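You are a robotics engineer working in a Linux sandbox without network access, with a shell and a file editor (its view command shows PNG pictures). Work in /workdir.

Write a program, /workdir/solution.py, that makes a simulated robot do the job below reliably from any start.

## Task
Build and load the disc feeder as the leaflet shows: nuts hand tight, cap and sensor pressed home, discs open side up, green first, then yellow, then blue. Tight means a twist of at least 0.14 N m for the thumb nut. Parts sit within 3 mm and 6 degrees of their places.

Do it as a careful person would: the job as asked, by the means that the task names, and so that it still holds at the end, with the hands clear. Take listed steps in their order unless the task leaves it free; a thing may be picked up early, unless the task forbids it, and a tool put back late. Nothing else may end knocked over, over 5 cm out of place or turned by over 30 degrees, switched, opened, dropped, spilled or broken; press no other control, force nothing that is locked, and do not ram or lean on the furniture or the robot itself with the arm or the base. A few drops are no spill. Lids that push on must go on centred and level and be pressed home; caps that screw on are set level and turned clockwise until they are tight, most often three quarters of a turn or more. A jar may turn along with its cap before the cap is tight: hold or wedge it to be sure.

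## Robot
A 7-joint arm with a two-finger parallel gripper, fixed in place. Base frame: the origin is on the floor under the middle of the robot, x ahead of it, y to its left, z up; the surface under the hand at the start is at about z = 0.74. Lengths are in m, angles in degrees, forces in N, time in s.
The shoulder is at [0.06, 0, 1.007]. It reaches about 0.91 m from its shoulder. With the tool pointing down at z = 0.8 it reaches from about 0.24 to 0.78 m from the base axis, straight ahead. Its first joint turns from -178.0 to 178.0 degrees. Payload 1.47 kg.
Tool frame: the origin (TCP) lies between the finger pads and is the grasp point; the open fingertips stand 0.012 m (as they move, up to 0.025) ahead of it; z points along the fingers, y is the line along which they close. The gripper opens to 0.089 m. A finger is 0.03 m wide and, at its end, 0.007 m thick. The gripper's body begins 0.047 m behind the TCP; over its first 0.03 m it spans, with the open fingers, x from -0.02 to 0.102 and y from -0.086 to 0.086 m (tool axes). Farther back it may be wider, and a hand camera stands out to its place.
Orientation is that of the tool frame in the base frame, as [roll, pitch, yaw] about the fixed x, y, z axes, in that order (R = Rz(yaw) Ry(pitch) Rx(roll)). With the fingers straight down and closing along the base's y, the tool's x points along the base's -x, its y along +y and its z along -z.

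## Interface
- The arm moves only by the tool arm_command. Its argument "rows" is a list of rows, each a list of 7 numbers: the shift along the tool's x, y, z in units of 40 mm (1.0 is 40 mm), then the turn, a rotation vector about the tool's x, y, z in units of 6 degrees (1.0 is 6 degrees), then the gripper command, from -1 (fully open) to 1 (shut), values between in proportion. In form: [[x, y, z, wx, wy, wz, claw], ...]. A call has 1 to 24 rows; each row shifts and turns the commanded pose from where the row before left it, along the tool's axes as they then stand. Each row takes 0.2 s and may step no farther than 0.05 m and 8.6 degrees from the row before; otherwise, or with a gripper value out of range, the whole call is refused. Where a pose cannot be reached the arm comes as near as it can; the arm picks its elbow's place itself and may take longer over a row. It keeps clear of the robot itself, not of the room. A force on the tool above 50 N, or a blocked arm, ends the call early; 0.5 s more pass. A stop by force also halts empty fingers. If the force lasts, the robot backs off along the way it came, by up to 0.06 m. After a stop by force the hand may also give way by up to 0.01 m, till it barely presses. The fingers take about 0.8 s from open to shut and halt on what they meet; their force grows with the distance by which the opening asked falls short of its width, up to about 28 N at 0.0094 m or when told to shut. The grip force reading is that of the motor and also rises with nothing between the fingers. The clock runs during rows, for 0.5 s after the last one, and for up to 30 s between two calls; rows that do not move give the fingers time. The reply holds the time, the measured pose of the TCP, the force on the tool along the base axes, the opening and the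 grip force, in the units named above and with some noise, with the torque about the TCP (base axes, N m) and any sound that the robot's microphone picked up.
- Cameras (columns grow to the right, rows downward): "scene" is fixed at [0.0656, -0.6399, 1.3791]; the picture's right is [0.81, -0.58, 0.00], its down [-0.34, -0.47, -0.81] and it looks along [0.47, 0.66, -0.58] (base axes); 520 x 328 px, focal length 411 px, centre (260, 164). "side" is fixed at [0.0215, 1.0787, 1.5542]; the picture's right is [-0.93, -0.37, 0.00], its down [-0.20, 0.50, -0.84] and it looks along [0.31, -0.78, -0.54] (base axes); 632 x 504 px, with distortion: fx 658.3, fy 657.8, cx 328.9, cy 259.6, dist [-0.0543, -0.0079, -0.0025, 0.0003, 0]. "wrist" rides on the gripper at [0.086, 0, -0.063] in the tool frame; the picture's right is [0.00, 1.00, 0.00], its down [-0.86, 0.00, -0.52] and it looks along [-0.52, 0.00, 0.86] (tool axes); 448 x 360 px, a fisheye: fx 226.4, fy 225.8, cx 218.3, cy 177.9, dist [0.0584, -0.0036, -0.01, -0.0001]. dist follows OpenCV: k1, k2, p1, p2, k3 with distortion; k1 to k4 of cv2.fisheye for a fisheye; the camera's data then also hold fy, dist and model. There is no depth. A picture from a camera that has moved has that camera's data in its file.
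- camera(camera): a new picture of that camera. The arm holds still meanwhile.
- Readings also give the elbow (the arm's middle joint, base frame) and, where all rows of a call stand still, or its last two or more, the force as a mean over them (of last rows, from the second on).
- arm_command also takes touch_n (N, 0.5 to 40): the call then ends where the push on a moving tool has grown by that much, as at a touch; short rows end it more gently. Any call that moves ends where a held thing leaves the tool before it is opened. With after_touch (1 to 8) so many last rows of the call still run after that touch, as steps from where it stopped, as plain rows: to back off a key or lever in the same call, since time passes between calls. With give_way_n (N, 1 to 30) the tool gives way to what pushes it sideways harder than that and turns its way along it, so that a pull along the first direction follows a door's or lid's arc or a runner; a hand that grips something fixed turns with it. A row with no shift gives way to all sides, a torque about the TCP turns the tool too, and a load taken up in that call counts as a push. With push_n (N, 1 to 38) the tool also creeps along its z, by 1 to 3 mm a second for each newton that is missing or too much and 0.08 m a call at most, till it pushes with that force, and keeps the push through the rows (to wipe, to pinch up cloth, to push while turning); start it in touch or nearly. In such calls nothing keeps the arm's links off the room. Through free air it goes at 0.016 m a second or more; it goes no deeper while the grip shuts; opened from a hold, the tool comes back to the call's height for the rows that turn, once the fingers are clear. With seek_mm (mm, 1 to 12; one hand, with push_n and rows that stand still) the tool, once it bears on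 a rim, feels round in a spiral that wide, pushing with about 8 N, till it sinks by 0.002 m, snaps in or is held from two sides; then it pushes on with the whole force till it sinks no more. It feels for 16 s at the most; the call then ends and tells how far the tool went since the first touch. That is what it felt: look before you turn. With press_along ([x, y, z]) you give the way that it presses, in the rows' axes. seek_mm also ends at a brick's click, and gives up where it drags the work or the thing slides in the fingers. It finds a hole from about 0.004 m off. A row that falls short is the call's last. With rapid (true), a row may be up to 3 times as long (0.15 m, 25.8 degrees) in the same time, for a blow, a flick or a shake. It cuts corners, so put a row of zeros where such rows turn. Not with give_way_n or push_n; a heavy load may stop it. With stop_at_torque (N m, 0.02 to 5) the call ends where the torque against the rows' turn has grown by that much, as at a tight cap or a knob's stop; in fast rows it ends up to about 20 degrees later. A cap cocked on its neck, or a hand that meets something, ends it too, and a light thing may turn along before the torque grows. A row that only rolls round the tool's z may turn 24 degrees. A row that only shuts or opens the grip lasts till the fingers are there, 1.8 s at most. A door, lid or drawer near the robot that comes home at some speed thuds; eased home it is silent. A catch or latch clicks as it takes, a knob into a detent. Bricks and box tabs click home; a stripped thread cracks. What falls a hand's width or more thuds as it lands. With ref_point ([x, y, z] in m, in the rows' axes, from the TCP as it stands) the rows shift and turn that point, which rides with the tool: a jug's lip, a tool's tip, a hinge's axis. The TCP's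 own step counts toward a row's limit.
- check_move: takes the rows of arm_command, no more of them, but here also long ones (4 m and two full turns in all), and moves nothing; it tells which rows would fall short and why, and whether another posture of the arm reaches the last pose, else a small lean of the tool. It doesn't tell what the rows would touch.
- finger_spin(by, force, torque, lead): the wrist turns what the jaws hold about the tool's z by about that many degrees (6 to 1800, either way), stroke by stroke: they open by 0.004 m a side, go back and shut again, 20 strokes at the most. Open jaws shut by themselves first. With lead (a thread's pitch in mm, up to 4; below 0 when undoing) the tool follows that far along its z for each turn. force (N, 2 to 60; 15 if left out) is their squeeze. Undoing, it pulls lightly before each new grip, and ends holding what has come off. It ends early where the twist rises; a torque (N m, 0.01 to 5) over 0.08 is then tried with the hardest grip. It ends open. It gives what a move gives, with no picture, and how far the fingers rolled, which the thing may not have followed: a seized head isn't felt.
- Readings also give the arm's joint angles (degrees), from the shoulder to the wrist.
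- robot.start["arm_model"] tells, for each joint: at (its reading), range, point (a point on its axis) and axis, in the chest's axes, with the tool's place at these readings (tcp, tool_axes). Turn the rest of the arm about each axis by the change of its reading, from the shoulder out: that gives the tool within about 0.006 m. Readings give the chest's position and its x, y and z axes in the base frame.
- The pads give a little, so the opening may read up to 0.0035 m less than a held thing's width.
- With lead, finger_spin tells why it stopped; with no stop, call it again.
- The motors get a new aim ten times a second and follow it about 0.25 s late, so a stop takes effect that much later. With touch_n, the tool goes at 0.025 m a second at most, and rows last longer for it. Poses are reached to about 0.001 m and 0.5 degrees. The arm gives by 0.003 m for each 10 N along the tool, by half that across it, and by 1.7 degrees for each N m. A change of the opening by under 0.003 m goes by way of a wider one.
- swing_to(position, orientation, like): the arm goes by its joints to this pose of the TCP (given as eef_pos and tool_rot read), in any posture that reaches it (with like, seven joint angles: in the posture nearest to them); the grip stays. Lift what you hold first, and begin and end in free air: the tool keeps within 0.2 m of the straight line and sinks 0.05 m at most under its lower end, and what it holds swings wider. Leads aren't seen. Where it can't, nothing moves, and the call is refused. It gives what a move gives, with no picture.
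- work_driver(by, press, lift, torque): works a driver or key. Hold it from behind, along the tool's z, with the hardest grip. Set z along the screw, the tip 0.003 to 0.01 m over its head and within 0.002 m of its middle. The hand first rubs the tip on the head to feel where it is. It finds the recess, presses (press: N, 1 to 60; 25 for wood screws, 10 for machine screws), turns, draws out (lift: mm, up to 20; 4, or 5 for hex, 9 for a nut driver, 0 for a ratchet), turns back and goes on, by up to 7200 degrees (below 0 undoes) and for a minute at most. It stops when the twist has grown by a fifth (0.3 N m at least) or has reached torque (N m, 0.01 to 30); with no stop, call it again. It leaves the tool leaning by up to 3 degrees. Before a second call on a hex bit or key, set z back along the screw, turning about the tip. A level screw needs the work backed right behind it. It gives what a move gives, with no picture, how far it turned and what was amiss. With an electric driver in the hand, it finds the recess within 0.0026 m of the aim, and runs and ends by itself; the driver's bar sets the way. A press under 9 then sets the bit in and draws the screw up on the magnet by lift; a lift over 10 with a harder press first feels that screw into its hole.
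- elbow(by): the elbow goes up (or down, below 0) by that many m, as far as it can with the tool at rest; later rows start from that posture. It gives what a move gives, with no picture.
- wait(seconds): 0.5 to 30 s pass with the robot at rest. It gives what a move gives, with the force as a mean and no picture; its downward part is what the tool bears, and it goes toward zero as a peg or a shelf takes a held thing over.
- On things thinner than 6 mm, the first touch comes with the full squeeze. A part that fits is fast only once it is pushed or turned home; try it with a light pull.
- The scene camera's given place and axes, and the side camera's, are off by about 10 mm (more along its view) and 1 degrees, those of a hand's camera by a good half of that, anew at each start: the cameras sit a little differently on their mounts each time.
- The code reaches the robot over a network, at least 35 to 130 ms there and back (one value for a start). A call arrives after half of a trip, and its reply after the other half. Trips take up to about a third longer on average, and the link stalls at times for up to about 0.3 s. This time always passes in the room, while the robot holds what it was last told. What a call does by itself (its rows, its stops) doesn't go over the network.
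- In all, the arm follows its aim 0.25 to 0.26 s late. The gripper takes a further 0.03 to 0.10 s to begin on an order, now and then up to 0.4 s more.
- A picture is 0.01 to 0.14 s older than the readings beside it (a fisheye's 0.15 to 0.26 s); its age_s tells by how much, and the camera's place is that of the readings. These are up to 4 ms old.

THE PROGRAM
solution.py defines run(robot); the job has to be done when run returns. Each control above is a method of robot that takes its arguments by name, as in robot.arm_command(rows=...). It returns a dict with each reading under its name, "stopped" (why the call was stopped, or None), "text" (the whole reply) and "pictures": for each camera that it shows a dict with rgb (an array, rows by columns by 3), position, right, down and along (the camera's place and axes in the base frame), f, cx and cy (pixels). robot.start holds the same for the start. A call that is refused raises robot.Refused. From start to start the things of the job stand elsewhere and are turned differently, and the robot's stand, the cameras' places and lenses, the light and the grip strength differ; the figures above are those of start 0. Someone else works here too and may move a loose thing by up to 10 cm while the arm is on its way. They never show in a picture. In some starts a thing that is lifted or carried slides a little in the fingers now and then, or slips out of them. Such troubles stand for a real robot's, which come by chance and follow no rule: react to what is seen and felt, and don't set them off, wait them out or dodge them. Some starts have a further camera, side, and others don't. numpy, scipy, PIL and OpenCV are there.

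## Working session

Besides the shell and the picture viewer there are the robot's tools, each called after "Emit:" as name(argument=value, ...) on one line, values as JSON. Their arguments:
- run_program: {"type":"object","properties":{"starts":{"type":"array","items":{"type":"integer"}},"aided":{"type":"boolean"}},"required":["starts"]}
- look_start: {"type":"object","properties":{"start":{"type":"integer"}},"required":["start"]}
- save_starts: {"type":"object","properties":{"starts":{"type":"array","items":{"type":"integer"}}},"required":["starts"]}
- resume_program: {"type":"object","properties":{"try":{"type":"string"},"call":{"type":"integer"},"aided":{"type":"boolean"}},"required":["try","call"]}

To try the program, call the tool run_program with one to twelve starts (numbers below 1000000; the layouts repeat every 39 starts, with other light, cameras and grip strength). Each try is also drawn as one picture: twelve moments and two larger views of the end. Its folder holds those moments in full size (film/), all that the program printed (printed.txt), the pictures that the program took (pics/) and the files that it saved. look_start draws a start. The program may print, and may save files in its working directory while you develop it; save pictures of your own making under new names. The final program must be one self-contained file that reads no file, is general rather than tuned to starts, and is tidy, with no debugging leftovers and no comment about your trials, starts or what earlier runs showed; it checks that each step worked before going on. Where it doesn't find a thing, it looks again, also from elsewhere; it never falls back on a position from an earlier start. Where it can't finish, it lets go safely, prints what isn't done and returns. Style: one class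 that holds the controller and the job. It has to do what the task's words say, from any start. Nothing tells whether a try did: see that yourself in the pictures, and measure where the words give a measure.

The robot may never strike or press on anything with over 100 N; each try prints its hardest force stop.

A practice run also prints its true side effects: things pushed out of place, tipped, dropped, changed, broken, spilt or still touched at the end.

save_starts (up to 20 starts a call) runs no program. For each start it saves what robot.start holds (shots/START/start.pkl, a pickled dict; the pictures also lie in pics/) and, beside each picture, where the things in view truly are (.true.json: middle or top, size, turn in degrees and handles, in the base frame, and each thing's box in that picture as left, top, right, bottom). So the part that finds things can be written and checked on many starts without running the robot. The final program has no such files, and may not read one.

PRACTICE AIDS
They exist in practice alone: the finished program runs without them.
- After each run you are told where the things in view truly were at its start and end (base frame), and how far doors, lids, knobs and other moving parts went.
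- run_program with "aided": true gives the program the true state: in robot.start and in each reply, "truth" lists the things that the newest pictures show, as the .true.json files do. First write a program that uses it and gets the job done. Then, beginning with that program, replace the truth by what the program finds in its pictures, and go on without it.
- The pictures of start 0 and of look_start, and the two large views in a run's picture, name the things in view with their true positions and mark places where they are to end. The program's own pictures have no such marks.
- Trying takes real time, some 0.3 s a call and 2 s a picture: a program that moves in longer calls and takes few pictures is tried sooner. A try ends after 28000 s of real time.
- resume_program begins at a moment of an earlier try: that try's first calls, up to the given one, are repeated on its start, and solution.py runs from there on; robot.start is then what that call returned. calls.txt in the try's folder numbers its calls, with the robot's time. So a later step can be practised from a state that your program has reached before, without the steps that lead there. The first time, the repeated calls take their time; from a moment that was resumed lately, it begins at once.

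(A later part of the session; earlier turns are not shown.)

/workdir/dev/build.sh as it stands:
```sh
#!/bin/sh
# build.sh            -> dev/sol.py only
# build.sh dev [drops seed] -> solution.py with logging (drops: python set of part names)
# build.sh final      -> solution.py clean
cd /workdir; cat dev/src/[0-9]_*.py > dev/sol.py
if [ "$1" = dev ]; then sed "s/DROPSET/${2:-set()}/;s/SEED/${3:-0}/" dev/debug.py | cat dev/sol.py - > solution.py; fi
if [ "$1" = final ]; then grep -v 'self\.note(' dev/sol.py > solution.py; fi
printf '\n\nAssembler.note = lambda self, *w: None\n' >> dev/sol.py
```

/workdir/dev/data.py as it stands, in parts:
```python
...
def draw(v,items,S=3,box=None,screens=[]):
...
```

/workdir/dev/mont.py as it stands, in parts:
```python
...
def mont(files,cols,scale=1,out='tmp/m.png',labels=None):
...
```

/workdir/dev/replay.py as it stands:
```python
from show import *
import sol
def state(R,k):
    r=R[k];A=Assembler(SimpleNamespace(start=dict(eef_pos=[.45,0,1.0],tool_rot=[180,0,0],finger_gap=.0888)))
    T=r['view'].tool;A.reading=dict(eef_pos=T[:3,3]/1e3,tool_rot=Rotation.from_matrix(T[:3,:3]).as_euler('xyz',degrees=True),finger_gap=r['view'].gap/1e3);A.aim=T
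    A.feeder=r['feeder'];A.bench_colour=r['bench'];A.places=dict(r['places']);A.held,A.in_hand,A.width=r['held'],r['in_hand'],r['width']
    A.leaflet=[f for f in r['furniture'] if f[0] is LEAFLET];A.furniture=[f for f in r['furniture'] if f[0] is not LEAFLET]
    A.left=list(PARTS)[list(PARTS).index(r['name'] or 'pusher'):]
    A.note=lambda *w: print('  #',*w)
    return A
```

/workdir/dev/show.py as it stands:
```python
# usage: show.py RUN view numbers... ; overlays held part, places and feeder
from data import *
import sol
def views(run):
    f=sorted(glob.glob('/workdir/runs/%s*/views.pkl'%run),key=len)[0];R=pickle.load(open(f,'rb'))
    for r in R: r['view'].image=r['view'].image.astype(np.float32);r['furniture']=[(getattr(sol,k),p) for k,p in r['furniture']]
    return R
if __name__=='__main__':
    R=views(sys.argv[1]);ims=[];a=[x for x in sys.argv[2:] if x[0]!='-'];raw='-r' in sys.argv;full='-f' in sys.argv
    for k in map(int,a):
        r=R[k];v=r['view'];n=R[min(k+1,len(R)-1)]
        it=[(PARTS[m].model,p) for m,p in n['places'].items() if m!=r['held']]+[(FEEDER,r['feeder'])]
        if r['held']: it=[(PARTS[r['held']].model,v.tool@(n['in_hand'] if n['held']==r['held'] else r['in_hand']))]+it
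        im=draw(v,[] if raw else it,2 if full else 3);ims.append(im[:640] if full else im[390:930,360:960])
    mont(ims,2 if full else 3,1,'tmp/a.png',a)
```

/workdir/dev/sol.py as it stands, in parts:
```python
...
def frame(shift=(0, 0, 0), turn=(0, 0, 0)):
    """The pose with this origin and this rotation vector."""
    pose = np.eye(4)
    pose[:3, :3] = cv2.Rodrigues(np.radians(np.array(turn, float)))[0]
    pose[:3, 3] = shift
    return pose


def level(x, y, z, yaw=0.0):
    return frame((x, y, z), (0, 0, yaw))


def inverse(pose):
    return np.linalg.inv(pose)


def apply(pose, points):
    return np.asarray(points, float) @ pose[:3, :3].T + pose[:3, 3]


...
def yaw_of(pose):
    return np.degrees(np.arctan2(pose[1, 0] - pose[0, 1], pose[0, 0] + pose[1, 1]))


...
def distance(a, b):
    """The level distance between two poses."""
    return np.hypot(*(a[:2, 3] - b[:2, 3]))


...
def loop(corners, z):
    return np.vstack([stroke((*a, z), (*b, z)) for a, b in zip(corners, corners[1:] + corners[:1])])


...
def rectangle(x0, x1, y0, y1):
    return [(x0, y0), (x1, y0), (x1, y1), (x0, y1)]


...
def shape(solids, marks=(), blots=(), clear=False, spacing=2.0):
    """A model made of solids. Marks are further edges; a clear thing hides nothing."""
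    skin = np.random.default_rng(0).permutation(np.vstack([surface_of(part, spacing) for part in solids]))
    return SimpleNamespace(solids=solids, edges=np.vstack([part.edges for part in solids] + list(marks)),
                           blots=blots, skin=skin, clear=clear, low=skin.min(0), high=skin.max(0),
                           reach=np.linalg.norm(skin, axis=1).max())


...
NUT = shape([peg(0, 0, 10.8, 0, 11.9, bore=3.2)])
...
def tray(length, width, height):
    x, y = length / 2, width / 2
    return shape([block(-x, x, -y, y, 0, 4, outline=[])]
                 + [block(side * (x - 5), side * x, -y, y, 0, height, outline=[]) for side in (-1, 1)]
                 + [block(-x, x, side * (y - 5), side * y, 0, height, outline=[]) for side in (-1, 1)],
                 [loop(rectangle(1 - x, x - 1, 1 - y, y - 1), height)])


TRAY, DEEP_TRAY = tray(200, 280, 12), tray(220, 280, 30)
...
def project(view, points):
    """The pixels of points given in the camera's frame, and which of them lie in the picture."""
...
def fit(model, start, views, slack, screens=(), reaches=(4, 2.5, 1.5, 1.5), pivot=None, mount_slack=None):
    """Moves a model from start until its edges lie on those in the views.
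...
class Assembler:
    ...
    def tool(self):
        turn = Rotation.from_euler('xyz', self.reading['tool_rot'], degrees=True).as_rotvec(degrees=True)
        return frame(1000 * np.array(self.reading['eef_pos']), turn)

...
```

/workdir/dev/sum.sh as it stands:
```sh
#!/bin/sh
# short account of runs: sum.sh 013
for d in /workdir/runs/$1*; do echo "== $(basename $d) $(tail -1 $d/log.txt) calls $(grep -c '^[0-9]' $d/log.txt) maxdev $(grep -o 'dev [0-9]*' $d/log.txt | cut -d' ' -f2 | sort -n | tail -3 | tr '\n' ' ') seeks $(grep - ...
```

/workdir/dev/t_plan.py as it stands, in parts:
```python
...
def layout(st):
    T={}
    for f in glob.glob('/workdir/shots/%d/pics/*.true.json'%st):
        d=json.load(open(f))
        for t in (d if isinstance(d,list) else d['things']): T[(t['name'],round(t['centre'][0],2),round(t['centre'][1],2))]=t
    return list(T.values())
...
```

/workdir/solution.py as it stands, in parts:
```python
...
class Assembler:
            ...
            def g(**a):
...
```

Emit:
run_program(starts=[12,17,14,2,10,7])

```text
start 12: the program ran to its end; ended at 1262 s after 721 calls; force stops 0; side effects: none; picture: runs/026_start12/film.png
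truly, at the start (base frame, m): pusher block middle [0.338, 0.197, 0.759], turned 69.0 degrees; air cylinder middle [0.394, 0.433, 0.761], turned -114.0 degrees; magazine bridge middle [0.684, 0.083, 0.752], turned -42.0 degrees; magazine tube middle [0.583, -0.129, 0.78], turned 75.0 degrees; test disc middle [0.642, 0.265, 0.752], turned -104.0 degrees; test disc middle [0.282, 0.477, 0.756], turned -95.0 degrees; test disc middle [0.433, 0.593, 0.752], turned 6.0 degrees; light sensor middle [0.883, 0.148, 0.757], turned -102.0 degrees; thumb nut middle [0.438, 0.042, 0.746], turned -12.0 degrees; thumb nut middle [0.805, 0.158, 0.746], turned 29.0 degrees; pivot cap middle [0.403, 0.136, 0.748], turned 61.0 degrees; kitting tray middle [0.283, 0.402, 0.746], turned -33.0 degrees; linen tray middle [0.08, 0.582, 0.755], turned -45.0 degrees
truly, at the end (base frame, m): pusher block middle [0.499, 0.241, 0.773], turned -45.0 degrees; air cylinder middle [0.446, 0.294, 0.787], turned -45.0 degrees; magazine bridge middle [0.541, 0.199, 0.789], turned -45.0 degrees; magazine tube middle [0.541, 0.199, 0.827], turned 95.0 degrees; test disc middle [0.541, 0.2, 0.766], turned 177.0 degrees; test disc middle [0.54, 0.198, 0.79], turned 169.0 degrees; test disc middle [0.54, 0.197, 0.814], turned -114.0 degrees; light sensor middle [0.622, 0.183, 0.771], turned -45.0 degrees; thumb nut middle [0.506, 0.164, 0.803], turned -15.0 degrees; thumb nut middle [0.576, 0.233, 0.803], turned 15.0 degrees; pivot cap middle [0.406, 0.334, 0.794], turned -179.0 degrees; kitting tray middle [0.684, 0.02, 0.746], turned -45.0 degrees; kitting tray middle [0.283, 0.402, 0.746], turned -33.0 degrees; leaflet middle [0.691, 0.467, 0.873], turned -35.0 degrees
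second nut: the held thing left the tool; the commanded pose is now the measured one
The feeder is built and loaded.

start 17: the program ran to its end; ended at 1159 s after 635 calls; force stops 0; side effects: none; picture: runs/026_start17/film.png
truly, at the start (base frame, m): pusher block middle [0.367, -0.235, 0.759], turned -144.0 degrees; air cylinder middle [0.631, -0.139, 0.761], turned -149.0 degrees; magazine bridge middle [0.226, -0.635, 0.752], turned 179.0 degrees; magazine tube middle [0.142, -0.565, 0.784], turned -139.0 degrees; test disc middle [0.808, -0.232, 0.752], turned 162.0 degrees; test disc middle [0.685, -0.22, 0.756], turned 30.0 degrees; test disc middle [0.779, -0.42, 0.752], turned 113.0 degrees; light sensor middle [0.473, -0.493, 0.757], turned 76.0 degrees; thumb nut middle [0.295, -0.511, 0.746], turned -47.0 degrees; thumb nut middle [0.431, -0.558, 0.746], turned -71.0 degrees; pivot cap middle [0.565, -0.083, 0.751], turned 162.0 degrees; kitting tray middle [0.2, -0.6, 0.746], turned -136.0 degrees
truly, at the end (base frame, m): pusher block middle [0.418, -0.393, 0.773], turned -135.0 degrees; air cylinder middle [0.471, -0.34, 0.787], turned -135.0 degrees; magazine bridge middle [0.376, -0.435, 0.789], turned -135.0 degrees; magazine tube middle [0.376, -0.436, 0.827], turned -123.0 degrees; test disc middle [0.376, -0.434, 0.766], turned 45.0 degrees; test disc middle [0.375, -0.435, 0.79], turned -90.0 degrees; test disc middle [0.374, -0.435, 0.814], turned 11.0 degrees; light sensor middle [0.36, -0.515, 0.771], turned -135.0 degrees; thumb nut middle [0.341, -0.4, 0.803], turned 9.0 degrees; thumb nut middle [0.41, -0.47, 0.803], turned -89.0 degrees; pivot cap middle [0.511, -0.3, 0.794], turned -139.0 degrees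; kitting tray middle [0.2, -0.6, 0.746], turned -136.0 degrees; kitting tray middle [0.6, -0.175, 0.746], turned -135.0 degrees; leaflet middle [0.592, -0.661, 0.873], turned -128.0 degrees
The feeder is built and loaded.

start 14: the program ran to its end; ended at 1446 s after 744 calls; force stops 0; side effects: none; picture: runs/026_start14/film.png
truly, at the start (base frame, m): pusher block middle [0.431, 0.705, 0.759], turned 145.0 degrees; air cylinder middle [0.329, 0.485, 0.761], turned -14.0 degrees; magazine bridge middle [0.617, -0.033, 0.752], turned -134.0 degrees; magazine tube middle [0.811, 0.147, 0.78], turned 162.0 degrees; test disc middle [0.34, 0.182, 0.752], turned 10.0 degrees; test disc middle [0.255, 0.215, 0.752], turned -138.0 degrees; test disc middle [0.212, 0.338, 0.756], turned -41.0 degrees; light sensor middle [0.678, 0.05, 0.761], turned -158.0 degrees; thumb nut middle [0.379, 0.101, 0.746], turned 153.0 degrees; thumb nut middle [0.576, -0.122, 0.746], turned 86.0 degrees; pivot cap middle [0.085, 0.38, 0.748], turned 104.0 degrees; kitting tray middle [0.281, 0.423, 0.746], turned -45.0 degrees; linen tray middle [0.08, 0.582, 0.755], turned -45.0 degrees; leaflet middle [0.632, 0.49, 0.873], turned -35.0 degrees
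truly, at the end (base frame, m): pusher block middle [0.499, 0.241, 0.773], turned -45.0 degrees; air cylinder middle [0.446, 0.294, 0.787], turned -45.0 degrees; magazine bridge middle [0.541, 0.198, 0.789], turned -45.0 degrees; magazine tube middle [0.541, 0.198, 0.827], turned -178.0 degrees; test disc middle [0.542, 0.198, 0.766], turned -68.0 degrees; test disc middle [0.54, 0.198, 0.79], turned 130.0 degrees; test disc middle [0.54, 0.198, 0.814], turned -145.0 degrees; light sensor middle [0.622, 0.183, 0.771], turned -45.0 degrees; thumb nut middle [0.506, 0.164, 0.803], turned 134.0 degrees; thumb nut middle [0.576, 0.233, 0.803], turned 113.0 degrees; pivot cap middle [0.406, 0.334, 0.794], turned -15.0 degrees; kitting tray middle [0.693, 0.029, 0.746], turned -53.0 degrees; leaflet middle [0.637, 0.488, 0.873], turned -35.0 degrees; kitting tray middle [0.281, 0.423, 0.746], turned -45.0 degrees
pusher: the held thing left the tool; the commanded pose is now the measured one
sensor: the sensor is not where it was
The feeder is built and loaded.

start 2: the program ran to its end; ended at 1397 s after 839 calls; force stops 0; side effects: none; picture: runs/026_start2/film.png
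truly, at the start (base frame, m): pusher block middle [0.677, 0.043, 0.759], turned -49.0 degrees; air cylinder middle [0.577, -0.173, 0.757], turned -98.0 degrees; magazine bridge middle [0.444, -0.534, 0.752], turned -102.0 degrees; magazine tube middle [0.599, -0.625, 0.78], turned 50.0 degrees; test disc middle [0.282, -0.21, 0.752], turned 145.0 degrees; test disc middle [0.283, 0.011, 0.756], turned -72.0 degrees; test disc middle [0.578, -0.011, 0.752], turned 62.0 degrees; light sensor middle [0.461, -0.702, 0.757], turned -82.0 degrees; thumb nut middle [0.522, -0.352, 0.746], turned 2.0 degrees; thumb nut middle [0.306, -0.328, 0.746], turned 166.0 degrees; pivot cap middle [0.518, -0.175, 0.748], turned -165.0 degrees; kitting tray middle [0.39, 0.007, 0.746], turned -90.0 degrees; leaflet middle [0.744, -0.275, 0.873], turned -83.0 degrees; linen tray middle [0.368, 0.255, 0.755], turned -90.0 degrees
truly, at the end (base frame, m): pusher block middle [0.424, -0.283, 0.773], turned -90.0 degrees; air cylinder middle [0.423, -0.207, 0.787], turned -90.0 degrees; magazine bridge middle [0.423, -0.342, 0.789], turned -90.0 degrees; magazine tube middle [0.423, -0.342, 0.827], turned 51.0 degrees; test disc middle [0.424, -0.342, 0.766], turned 88.0 degrees; test disc middle [0.423, -0.343, 0.79], turned -165.0 degrees; test disc middle [0.423, -0.343, 0.814], turned -30.0 degrees; light sensor middle [0.469, -0.41, 0.771], turned -90.0 degrees; thumb nut middle [0.374, -0.342, 0.803], turned -43.0 degrees; thumb nut middle [0.472, -0.342, 0.803], turned 166.0 degrees; pivot cap middle [0.423, -0.151, 0.794], turned -104.0 degrees; kitting tray middle [0.38, -0.575, 0.746], turned -91.0 degrees; kitting tray middle [0.39, 0.007, 0.746], turned -90.0 degrees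; leaflet middle [0.744, -0.275, 0.873], turned -83.0 degrees
pusher: the pusher is not where it was
The feeder is built and loaded.

start 10: the program ran to its end; ended at 1265 s after 735 calls; force stops 0; side effects: none; picture: runs/026_start10/film.png
truly, at the start (base frame, m): pusher block middle [0.262, 0.435, 0.759], turned 20.0 degrees; air cylinder middle [0.212, 0.638, 0.761], turned -174.0 degrees; magazine bridge middle [0.797, 0.356, 0.748], turned 29.0 degrees; magazine tube middle [0.442, 0.159, 0.78], turned 167.0 degrees; test disc middle [0.367, 0.682, 0.756], turned -56.0 degrees; test disc middle [0.142, 0.49, 0.752], turned -115.0 degrees; test disc middle [0.352, 0.305, 0.752], turned 63.0 degrees; light sensor middle [0.539, 0.147, 0.761], turned -59.0 degrees; thumb nut middle [0.596, 0.177, 0.75], turned 14.0 degrees; thumb nut middle [0.472, 0.245, 0.746], turned -127.0 degrees; pivot cap middle [0.38, 0.211, 0.748], turned 167.0 degrees; kitting tray middle [0.649, 0.197, 0.746], turned -45.0 degrees
truly, at the end (base frame, m): pusher block middle [0.464, 0.418, 0.773], turned -45.0 degrees; air cylinder middle [0.411, 0.471, 0.787], turned -45.0 degrees; magazine bridge middle [0.506, 0.375, 0.789], turned -45.0 degrees; magazine tube middle [0.506, 0.375, 0.827], turned -178.0 degrees; test disc middle [0.506, 0.375, 0.766], turned -160.0 degrees; test disc middle [0.507, 0.376, 0.79], turned 120.0 degrees; test disc middle [0.506, 0.374, 0.814], turned -28.0 degrees; light sensor middle [0.586, 0.36, 0.771], turned -45.0 degrees; thumb nut middle [0.471, 0.341, 0.803], turned 104.0 degrees; thumb nut middle [0.54, 0.41, 0.803], turned -125.0 degrees; pivot cap middle [0.371, 0.511, 0.794], turned 107.0 degrees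; kitting tray middle [0.649, 0.197, 0.746], turned -45.0 degrees; kitting tray middle [0.277, 0.621, 0.746], turned -48.0 degrees; leaflet middle [0.666, 0.663, 0.873], turned -39.0 degrees
first nut: the held thing left the tool; the commanded pose is now the measured one
The feeder is built and loaded.

start 7: the program ran to its end; ended at 1501 s after 954 calls; force stops 0; side effects: none; picture: runs/026_start7/film.png
truly, at the start (base frame, m): pusher block middle [0.398, 0.748, 0.759], turned 52.0 degrees; air cylinder middle [0.294, 0.355, 0.76], turned 20.0 degrees; magazine bridge middle [0.651, 0.202, 0.752], turned -37.0 degrees; magazine tube middle [0.492, 0.035, 0.78], turned 135.0 degrees; test disc middle [0.144, 0.373, 0.752], turned 64.0 degrees; test disc middle [0.082, 0.433, 0.752], turned -56.0 degrees; test disc middle [0.545, 0.43, 0.752], turned 130.0 degrees; light sensor middle [0.604, 0.377, 0.757], turned 11.0 degrees; thumb nut middle [0.574, 0.011, 0.746], turned 158.0 degrees; thumb nut middle [0.671, 0.071, 0.75], turned 29.0 degrees; pivot cap middle [0.16, 0.529, 0.751], turned -151.0 degrees; kitting tray middle [0.246, 0.529, 0.746], turned -45.0 degrees
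truly, at the end (base frame, m): pusher block middle [0.464, 0.347, 0.773], turned -45.0 degrees; air cylinder middle [0.411, 0.4, 0.787], turned -45.0 degrees; magazine bridge middle [0.506, 0.305, 0.789], turned -45.0 degrees; magazine tube middle [0.492, 0.035, 0.78], turned 135.0 degrees; test disc middle [0.144, 0.373, 0.752], turned 64.0 degrees; test disc middle [0.082, 0.433, 0.752], turned -56.0 degrees; test disc middle [0.545, 0.43, 0.752], turned 130.0 degrees; light sensor middle [0.586, 0.289, 0.771], turned -45.0 degrees; thumb nut middle [0.574, 0.011, 0.746], turned 158.0 degrees; thumb nut middle [0.471, 0.27, 0.803], turned 36.0 degrees; pivot cap middle [0.371, 0.44, 0.794], turned -111.0 degrees; kitting tray middle [0.657, 0.139, 0.746], turned -40.0 degrees
second nut: the fingers met something on the way to the second nut
second nut: the fingers met something on the way to the second nut
second nut: the fingers met something on the way to the second nut
second nut: the fingers met something on the way to the second nut
second nut: the fingers met something on the way to the second nut
second nut: the fingers met something on the way to the second nut
second nut: the fingers met something on the way to the second nut
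second nut: the fingers met something on the way to the second nut
second nut: the fingers met something on the way to the second nut
second nut: the fingers met something on the way to the second nut
second nut: the fingers met something on the way to the second nut
second nut: the fingers met something on the way to the second nut
second nut: the fingers met something on the way to the second nut
second nut: the fingers met something on the way to the second nut
second nut: the fingers met something on the way to the second nut
second nut: the fingers met something on the way to the second nut
Stopped: the second nut could not be fitted. Not fitted: second nut, tube, green disc, yellow disc, blue disc.
```

```bash
cd /workdir; dev/sum.sh 026 200 12; grep "# pressed\|# home green" runs/026*/log.txt | cut -c6-120
```

```text
== 026_start10 cpu 224.82 calls 512 maxdev 10 10 10  seeks 3
 # park [685. 247.5 780.54] lean 45.00 part lean 0.99
209 park<install<work 5 {'touch_n': 3} [684. 248.1 780.4] gap 37.6 STOP stopped in row 5: the force on the tool changed by as much as was asked
308 travel<bring<put [520.6 290.1 864.5] gap 10.0 STOP the held thing left the tool
 # MISHAP first nut the held thing left the tool
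310 recover<install<work 2 {'touch_n': 15} [520.3 289.9 864.3] gap 10.0 STOP stopped in row 1: the held thing left the tool
 # fallen first nut [(0.0, (0.0), (0.0), ([473., 245., 747.]), 0), ((0.63), (0.1), (0.57), ([512., 303., 766.]), 90), ((0.63), (0.1), (0.57), ([512., 303., 766.]), 90)]
 # park [631.52 142.58 772.07] lean 60.00 part lean 148.33
 # park [236.53 549.8 772.14] lean 10.00 part lean 0.03
563 set_fingers<release<put 2 [506. 375.2 893. ] gap 85.1 heard: thud
 # park [592.86 175.53 814.6 ] lean 0.00 part lean 0.04
== 026_start12 cpu 198.60 calls 500 maxdev 8 10 17  seeks 1
 # park [618.37 -29.27 774.99] lean 35.00 part lean 1.00
158 park<install<work 5 {'touch_n': 3} [618.1 -29.3 775.2] gap 32.2 STOP stopped in row 5: the force on the tool changed by as much as was asked
 # park [335.68 415.84 783.35] lean 7.50 part lean 0.17
375 travel<bring<put [792.2 167.3 797.5] gap 9.0 STOP the held thing left the tool
 # MISHAP second nut the held thing left the tool
 # fallen second nut [((0.64), (0.17), (0.76), ([804., 159., 746.]), 0), ((0.64), (0.17), (0.75), ([804., 159., 746.]), 0), ((0.64), (0.17), (0.75), ([804., 159., 746.]), 0)]
 # park [626.88 -1.42 814.78] lean 0.00 part lean 0.16
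547 park<take_off<_take_off2 5 {'touch_n': 3} [627.4 -1.1 815.3] gap 50.0 STOP stopped in row 5: the force on the tool changed by as much as was asked
== 026_start14 cpu 311.31 calls 516 maxdev 10 11 12  seeks 2
89 travel<park<install [ 407.1 667.7 1007.8] gap 54.2 dev 1 heard: thud
90 travel<park<install [ 406.3 668. 1006.8] gap 54.2 STOP the held thing left the tool
 # MISHAP pusher the held thing left the tool
 # fallen pusher [((0.8), (0.14), (0.62), ([409., 674., 752.]), 0), ((0.8), (0.14), (0.62), ([409., 674., 752.]), 0), ((0.8), (0.14), (0.62), ([409., 674., 752.]), 0)]
 # park [262.24 426.82 768.14] lean 20.00 part lean 0.01
151 park<install<work 5 {'touch_n': 3} [263.3 427. 768.1] gap 65.9 STOP stopped in row 5: the force on the tool changed by as much as was asked
 # MISHAP sensor the sensor is not where it was
 # fallen sensor [((0.79), (0.24), (0.61), ([711., -37., 761.]), 0), ((0.79), (0.24), (0.61), ([711., -37., 761.]), 0), ((0.79), (0.24), (0.61), ([711., -37., 761.]), 0)]
 # park [701.46 82.13 791.86] lean 52.50 part lean 0.57
478 park<install<work 5 {'touch_n': 3} [701.5 82.3 791.7] gap 48.8 STOP stopped in row 5: the force on the tool changed by as much as was asked
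 # park [628.01 -1.27 814.21] lean 0.00 part lean 0.08
== 026_start17 cpu 175.17 calls 437 maxdev 6 8 16  seeks 1
 # park [ 545.02 -154.63 773.89] lean 27.50 part lean 0.48
387 park<install<work 5 {'touch_n': 3} [ 544.5 -154.8 774.4] gap 39.8 STOP stopped in row 5: the force on the tool changed by as much as was asked
423 set_fingers<release<put 2 [ 375. -435.2 892.4] gap 84.9 heard: thud
 # park [ 175.11 -548.41 815.87] lean 0.00 part lean 0.06
452 park<take_off<_take_off2 5 {'touch_n': 3} [ 174.9 -548.6 815.8] gap 49.7 STOP stopped in row 5: the force on the tool changed by as much as was asked
 # park [ 539.68 -153.02 773.23] lean 45.00 part lean 1.03
588 park<install<work 5 {'touch_n': 3} [ 539.5 -153.4 773.9] gap 39.5 STOP stopped in row 5: the force on the tool changed by as much as was asked
== 026_start2 cpu 268.11 calls 590 maxdev 11 13 15  seeks 3
 # MISHAP pusher the pusher is not where it was
 # fallen pusher [((0.74), (0.17), (0.36), ([724., 64., 752.]), 0), ((0.74), (0.17), (0.36), ([724., 64., 752.]), 0), ((0.74), (0.17), (0.36), ([724., 64., 752.]), 0)]
 # park [ 320.19 -538.42 775.58] lean 27.50 part lean 0.54
 # park [469.22 -25.18 770.26] lean 0.00 part lean 0.01
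 # park [469.03 -25.2 770.26] lean 0.00 part lean 4.44
 # park [ 417.21 -535.84 793.17] lean 52.50 part lean 0.45
556 park<install<work 5 {'touch_n': 3} [ 417.3 -535.9 792.7] gap 49.5 STOP stopped in row 5: the force on the tool changed by as much as was asked
 # park [ 323.22 -545.08 815.54] lean 0.00 part lean 0.09
 # park [466.2 15.54 771.46] lean 10.00 part lean 0.04
752 park<install<work 5 {'touch_n': 3} [466.4 15.2 772. ] gap 39.7 STOP stopped in row 5: the force on the tool changed by as much as was asked
== 026_start7 cpu 340.65 calls 637 maxdev 9 10 10  seeks 1
 # park [224.27 500.69 773.67] lean 35.00 part lean 1.01
90 park<install<work 5 {'touch_n': 3} [224.2 500.6 773.7] gap 41.6 STOP stopped in row 5: the force on the tool changed by as much as was asked
 # park [250.5 467.33 769.98] lean 0.00 part lean 1.90
359 pick<install<work 3 {'touch_n': 6} [574.5 10.4 776.8] gap 29.7 STOP stopped in row 3: the force on the tool changed by as much as was asked
 # MISHAP second nut the fingers met something on the way to the second nut
 # fallen second nut [((0.73), (0.21), (0.77), ([574., 11., 746.]), 0), ((0.73), (0.21), (0.76), ([574., 11., 746.]), 0), ((0.73), (0.21), (0.76), ([574., 11., 746.]), 0)]
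399 pick<install<work 3 {'touch_n': 6} [574.5 10.9 777. ] gap 29.4 STOP stopped in row 3: the force on the tool changed by as much as was asked
 # MISHAP second nut the fingers met something on the way to the second nut
 # fallen second nut [((0.72), (0.21), (0.75), ([574., 11., 746.]), 0), ((0.72), (0.21), (0.76), ([574., 11., 746.]), 0), ((0.73), (0.21), (0.76), ([574., 11., 746.]), 0)]
438 pick<install<work 3 {'touch_n': 6} [574.5 10.7 776.8] gap 28.9 STOP stopped in row 3: the force on the tool changed by as much as was asked
 # MISHAP second nut the fingers met something on the way to the second nut
 # fallen second nut [((0.72), (0.2), (0.77), ([574., 11., 746.]), 0), ((0.72), (0.2), (0.76), ([574., 11., 746.]), 0), ((0.71), (0.2), (0.77), ([574., 11., 746.]), 0)]
026_start10/log.txt:  # home green disc 0.72 [ 0.08  0.96 -2.13] 0.35
026_start10/log.txt:  # pressed [ 1.13 -0.29 -1.14] -5.00 0.00
026_start10/log.txt:  # home green disc 0.81 [ 1.75  0.91 -2.26] 0.38
026_start10/log.txt:  # pressed [-0.09  0.62 -1.04] 1.75 0.91
026_start10/log.txt:  # home green disc 0.65 [ 0.84 -0.06 -2.41] 0.09
026_start12/log.txt:  # home green disc 0.84 [-1.88  1.95 -0.23] 0.85
026_start12/log.txt:  # pressed [-0.07 -0.86 -0.44] 5.00 0.00
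026_start12/log.txt:  # home green disc 0.81 [-3.6   1.6  -0.66] 0.72
026_start12/log.txt:  # pressed [ 0.26 -0.08 -0.54] -3.60 1.60
026_start12/log.txt:  # home green disc 0.82 [-0.83  1.54 -0.23] 0.74
026_start12/log.txt:  # pressed [ 0.8  -0.02 -0.34] -0.83 1.54
026_start12/log.txt:  # home green disc 0.76 [-0.12  1.14 -0.6 ] 0.60
026_start14/log.txt:  # home green disc 0.82 [ 2.46 -1.38 -1.02] 0.56
026_start14/log.txt:  # pressed [0.57 0.05 0.29] -5.00 -0.00
026_start14/log.txt:  # home green disc 0.81 [ 6.83 -0.25 -1.78] 0.16
026_start14/log.txt:  # pressed [0.06 0.16 0.38] 6.83 -0.25
026_start14/log.txt:  # home green disc 0.61 [ 1.74  0.27 -0.35] 0.10
026_start14/log.txt:  # pressed [0.86 0.16 0.19] 1.74 0.27
026_start14/log.txt:  # home green disc 0.71 [ 1.11  0.3  -2.35] 0.24
026_start17/log.txt:  # home green disc 0.73 [-0.71 -0.59 -2.47] 0.31
026_start17/log.txt:  # pressed [ 0.55 -0.82 -0.9 ] 5.00 0.00
026_start17/log.txt:  # home green disc 0.83 [-4.09 -0.64 -0.83] 0.30
026_start17/log.txt:  # pressed [ 0.08 -0.49 -1.09] -4.09 -0.64
026_start17/log.txt:  # home green disc 0.74 [-1.44  0.27 -1.37] 0.44
026_start2/log.txt:  # home green disc 0.70 [-0.38  0.25 -1.85] 0.05
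026_start2/log.txt:  # pressed [ 0.65 -0.06 -0.73] 5.00 -0.00
026_start2/log.txt:  # home green disc 0.77 [-3.81 -0.19 -0.2 ] 0.41
026_start2/log.txt:  # pressed [ 0.05  0.14 -0.63] -3.81 -0.19
026_start2/log.txt:  # home green disc 0.72 [-0.28  0.94 -1.67] 0.34
```

```bash
cd /workdir
grep -n "== install second" -A22 runs/026_start7/log.txt | cut -c1-200 | sed 's/ F \[[^]]*\]//;s/  */ /g' | grep -v "travel<"; grep "# grip" runs/026_start7/log.txt | tail -16 | cut -c1-100; cat > /tmp/t.py <<'E'
import sys;sys.path.insert(0,'/workdir/dev')
from replay import *
R=views('026_start7');k=[i for i,r in enumerate(R) if r['name']=='second nut'][0]
print(k,[(p[:3,3].round(),round(yaw_of(p),1)) for m,p in R[k]['furniture']])
ims=[draw(R[j]['view'],R[j]['furniture']+[(NUT,R[j]['places']['second nut'])],2)[:640] for j in (k,k+1)]
mont(ims,2,1,'tmp/a.png')
E
python /tmp/t.py
```

```text
403:== install second nut cpu 121
407- view 59 inspect<approach<install
408- # settle second nut 0.67 41.82 rival 0.67 41.82 lean 0.00 0.00 [-0.48 -0.29 -0.04]
409- # newest 0.67
410- # grip [ 0. -0. 27.66] [-127.28 -127.28 -0. ] 22 7 twist 43.86 lean 0.00
411-352 set_fingers<reach_for<approach 2 [589.5 11.1 832.4] gap 29.7 J [ 1 21 0 113 0 46 -44] 
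415- view 60 inspect<approach<install
416- # settle second nut 0.70 49.70 rival 0.70 49.70 lean 0.01 0.01 [-0.06 -0.05 0.06]
417- # newest 0.75
418-358 pick<install<work [574.1 10.6 787.3] gap 29.7 J [ 0 24 1 118 0 38 -44] dev 0
419-359 pick<install<work 3 {'touch_n': 6} [574.5 10.4 776.8] gap 29.7 J [ 0 25 1 118 0 37 -44] STOP stopped in row 3: the force on the tool changed by as much as was asked; th
420-360 pick<install<work 2 [573. 10.1 787.2] gap 29.7 J [ 0 23 1 118 0 38 -44] 
421- # MISHAP second nut the fingers met something on the way to the second nut
422-362 recover<install<work 3 {'touch_n': 15} [573.1 10. 799.4] gap 29.7 J [ 0 22 1 118 0 40 -44] 
  # grip [ 0.   -0.   27.66] [-127.28 -127.28   -0.  ] 22 7 twist 43.86 lean 0.00
  # grip [ 0.   -0.   27.66] [-166.3   -68.88   -0.  ] 22 7 twist -136.17 lean 0.00
  # grip [-0.   -0.   27.66] [-68.88 166.3    0.  ] 22 7 twist 43.47 lean 0.01
  # grip [ 0.   -0.   27.66] [-173.87   46.59    0.  ] 22 7 twist -126.92 lean 0.00
  # grip [ 0.   -0.   27.66] [-127.28  127.28    0.  ] 22 7 twist 40.77 lean 0.00
  # grip [ 0.   -0.   27.66] [-173.87  -46.59   -0.  ] 22 7 twist -127.27 lean 0.01
  # grip [ 0.   -0.   27.66] [-23.49 178.46   0.  ] 22 7 twist 49.77 lean 0.01
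  # grip [-0.   -0.   27.66] [-109.58 -142.8    -0.  ] 22 7 twist -136.23 lean 0.01
  # grip [ 0.   -0.   27.66] [-173.87   46.59    0.  ] 22 7 twist 40.75 lean 0.00
  # grip [-0.   -0.   27.66] [-142.8  -109.58   -0.  ] 22 7 twist -130.24 lean 0.01
  # grip [ 0.   -0.   27.66] [-23.49 178.46   0.  ] 22 7 twist 49.90 lean 0.01
  # grip [ 0.   -0.   27.66] [ -23.49 -178.46   -0.  ] 22 7 twist -124.24 lean 0.01
  # grip [-0.   -0.   27.66] [-68.88 166.3    0.  ] 22 7 twist 43.54 lean 0.01
  # grip [ 0.   -0.   27.66] [-166.3   -68.88   -0.  ] 22 7 twist -136.19 lean 0.01
  # grip [-0.   -0.   27.66] [-109.58 -142.8    -0.  ] 22 7 twist 43.81 lean 0.01
  # grip [-0.   -0.   27.66] [-142.8  -109.58   -0.  ] 22 7 twist -130.22 lean 0.00
59 [(array([465., 345., 740.]), np.float64(-45.0)), (array([ 46., 688., 739.]), np.float64(-45.1)), (array([247., 529., 739.]), np.float64(-45.0)), (array([661., 146., 740.]), np.float64(-40.0)), (array([657., 579., 740.]), np.float64(-46.1))]
```

View /workdir/tmp/a.png

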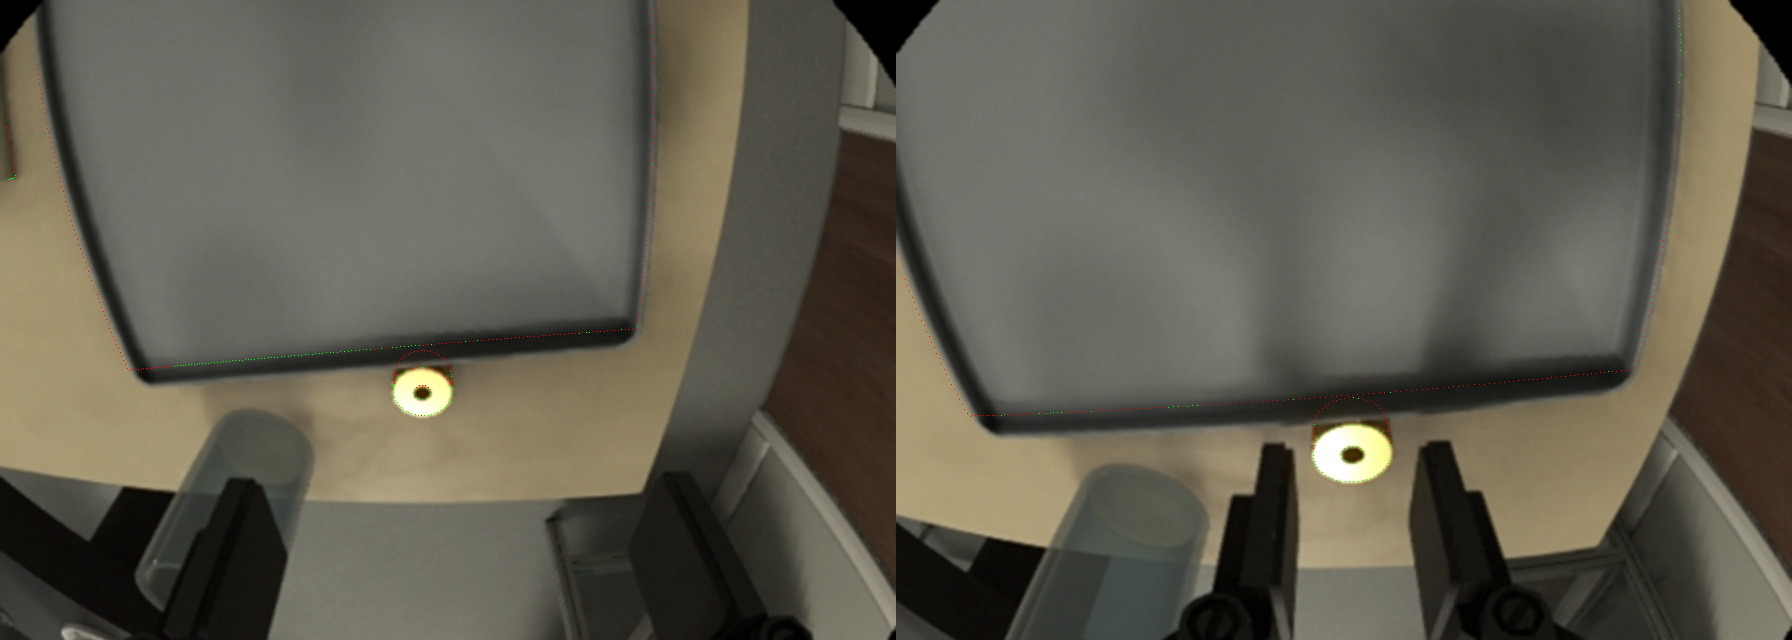

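```bash
cd /workdir && cat > /tmp/t.py <<'E'
import sys;sys.path.insert(0,'/workdir/dev')
from replay import *
# profiles across the tray's rim, in the plane z=12 and z=4
out=[]
for run,T in (('026_start7',level(657,139,740,-40)),('026_start12',level(684,20,740,-45)),('026_start17',level(600,-175,740,-135)),('026_start2',level(390,7,740,-90))):
    R=views(run);ims=[]
    c=sorted([r for r in R if r['view'].tool[2,3]<860],key=lambda r:distance(r['view'].pose,T))[:1]+sorted(R[:10],key=lambda r:distance(r['view'].pose,T))[:1]
    print(run,[((inverse(T)@p)[:3,3].round(1),round(yaw_of(inverse(T)@p),1)) for m,p in R[20]['furniture'] if distance(p,T)<30])
    for r in c:
        v=r['view'];g=np.dstack(np.meshgrid(np.arange(-125,125,.62),np.arange(-165,165,.62)));P=apply(T,np.dstack([g,np.full(g.shape[:2],12)]))
        uv,ok=project(v,apply(inverse(v.pose),P));im=cv2.remap(v.image,uv.astype(np.float32),None,cv2.INTER_CUBIC)[:,:,::-1];im=np.clip(im*1.2,0,255).astype(np.uint8)
        for x,y in product((-100,100),range(-140,141,20)): im[int((y+165)/.62),int((x+125)/.62)]=(0,0,255)
        for x,y in product(range(-100,101,20),(-140,140)): im[int((y+165)/.62),int((x+125)/.62)]=(0,0,255)
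        out.append(im)
mont(out,4,1,'tmp/a.png')
E
python /tmp/t.py
```

```text
026_start7 [(array([-1.2,  8. , -0. ]), np.float64(-0.0))]
026_start12 [(array([-0.,  1.,  0.]), np.float64(-0.0))]
026_start17 [(array([ 0.9,  0.4, -0.1]), np.float64(0.0))]
026_start2 [(array([ 0.5,  0.6, -0.4]), np.float64(-0.2))]
```

View /workdir/tmp/a.png

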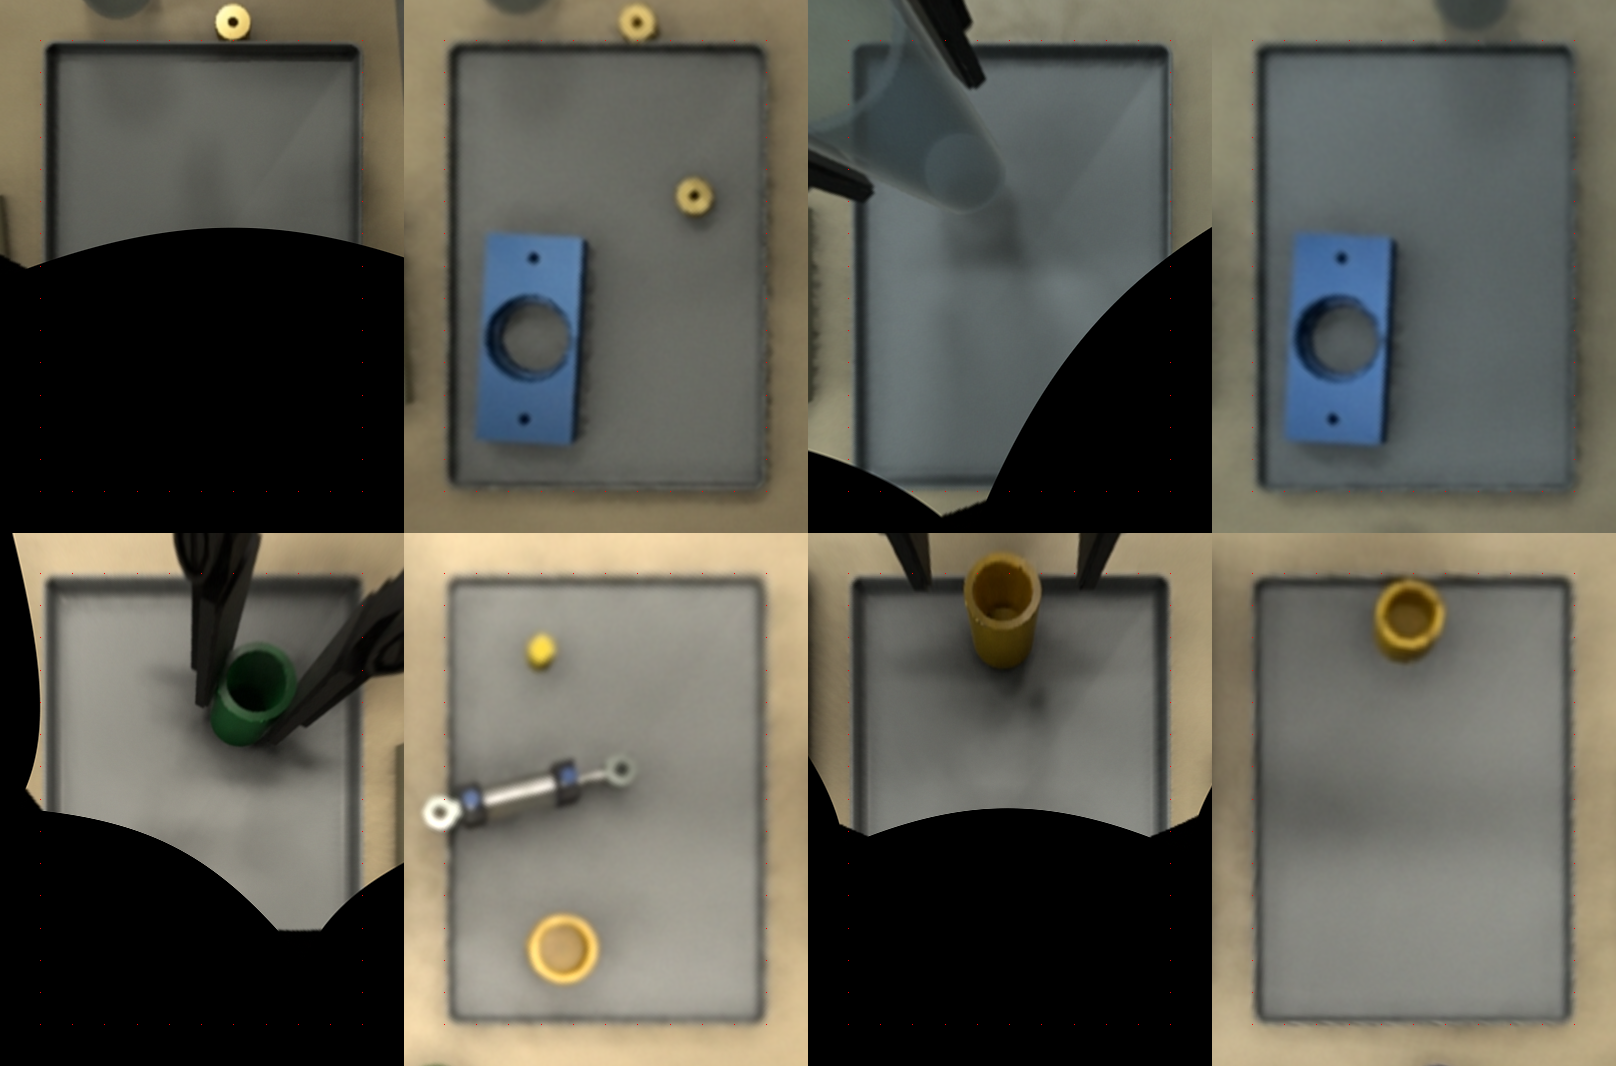

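```bash
cd /workdir && cat > dev/t_tray.py <<'E'
from t_plan import layout
import importlib,sol;importlib.reload(sol)
from replay import *
from sol import fit
def two(x,y,inner):
    m=tray(200,280,12);m=SimpleNamespace(**vars(m));m.edges=loop(rectangle(-x,x,-y,y),12)
    if inner: m.edges=np.vstack([m.edges,loop(rectangle(inner-x,x-inner,inner-y,y-inner),4.2)])
    return m
M={'old':TRAY,'98':two(98,138,0),'98+5':two(98,138,5),'98.5+4':two(98.5,138.5,4)};E={k:[] for k in M};S={k:[] for k in M}
for f in sorted(glob.glob('/workdir/runs/02*/views.pkl')):
    run=f.split('/')[3];R=views(run);st=int(run.split('start')[1]);V=[r['view'] for r in R[:10]]
    T=[level(t['centre'][0]*1e3,t['centre'][1]*1e3,740,t['yaw']) for t in layout(st%39) if t['name']=='kitting tray']
    for m,p in R[20]['furniture']:
        t=[q for q in T if distance(p,q)<30]
        if m is not TRAY and m.high[2]!=12 or not t: continue
        row=[]
        for k,model in M.items():
            start=t[0]@level(*np.random.default_rng(st).uniform(-6,6,2),0,0.8);start[2,3]=p[2,3]
            b=max((fit(model,start@frame((x,y,0)),V,(5,5,.1,.1,.1,2),reaches=(4,2.5,1.5)) for x,y in ((0,0),(5,5),(5,-5),(-5,5),(-5,-5))),key=lambda f:f.support)
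            E[k].append(distance(b.pose,t[0]));S[k].append(b.support)
        if distance(p,t[0])>2.5: print(run,'was',distance(p,t[0]),[round(E[k][-1],1) for k in M])
for k in M: print(k,len(E[k]),np.sort(E[k])[-5:],np.median(E[k]),np.min(S[k]),np.median(S[k]))
E
cd dev && OMP_NUM_THREADS=1 timeout 550 python t_tray.py
```

```text
old 15 [1.3  1.32 1.34 1.41 1.47] 1.12924774704243 0.5464875412444341 0.641080885104757
98 15 [0.66 0.79 0.93 0.96 0.97] 0.47587416860342907 0.5601759540197416 0.622898768010262
98+5 15 [1.3  1.31 2.39 2.46 6.1 ] 0.6191910205910147 0.3714883344342173 0.420298145695641
98.5+4 15 [0.56 0.56 0.68 0.78 0.89] 0.4287514113207294 0.5504044653313102 0.5913525962378108
```

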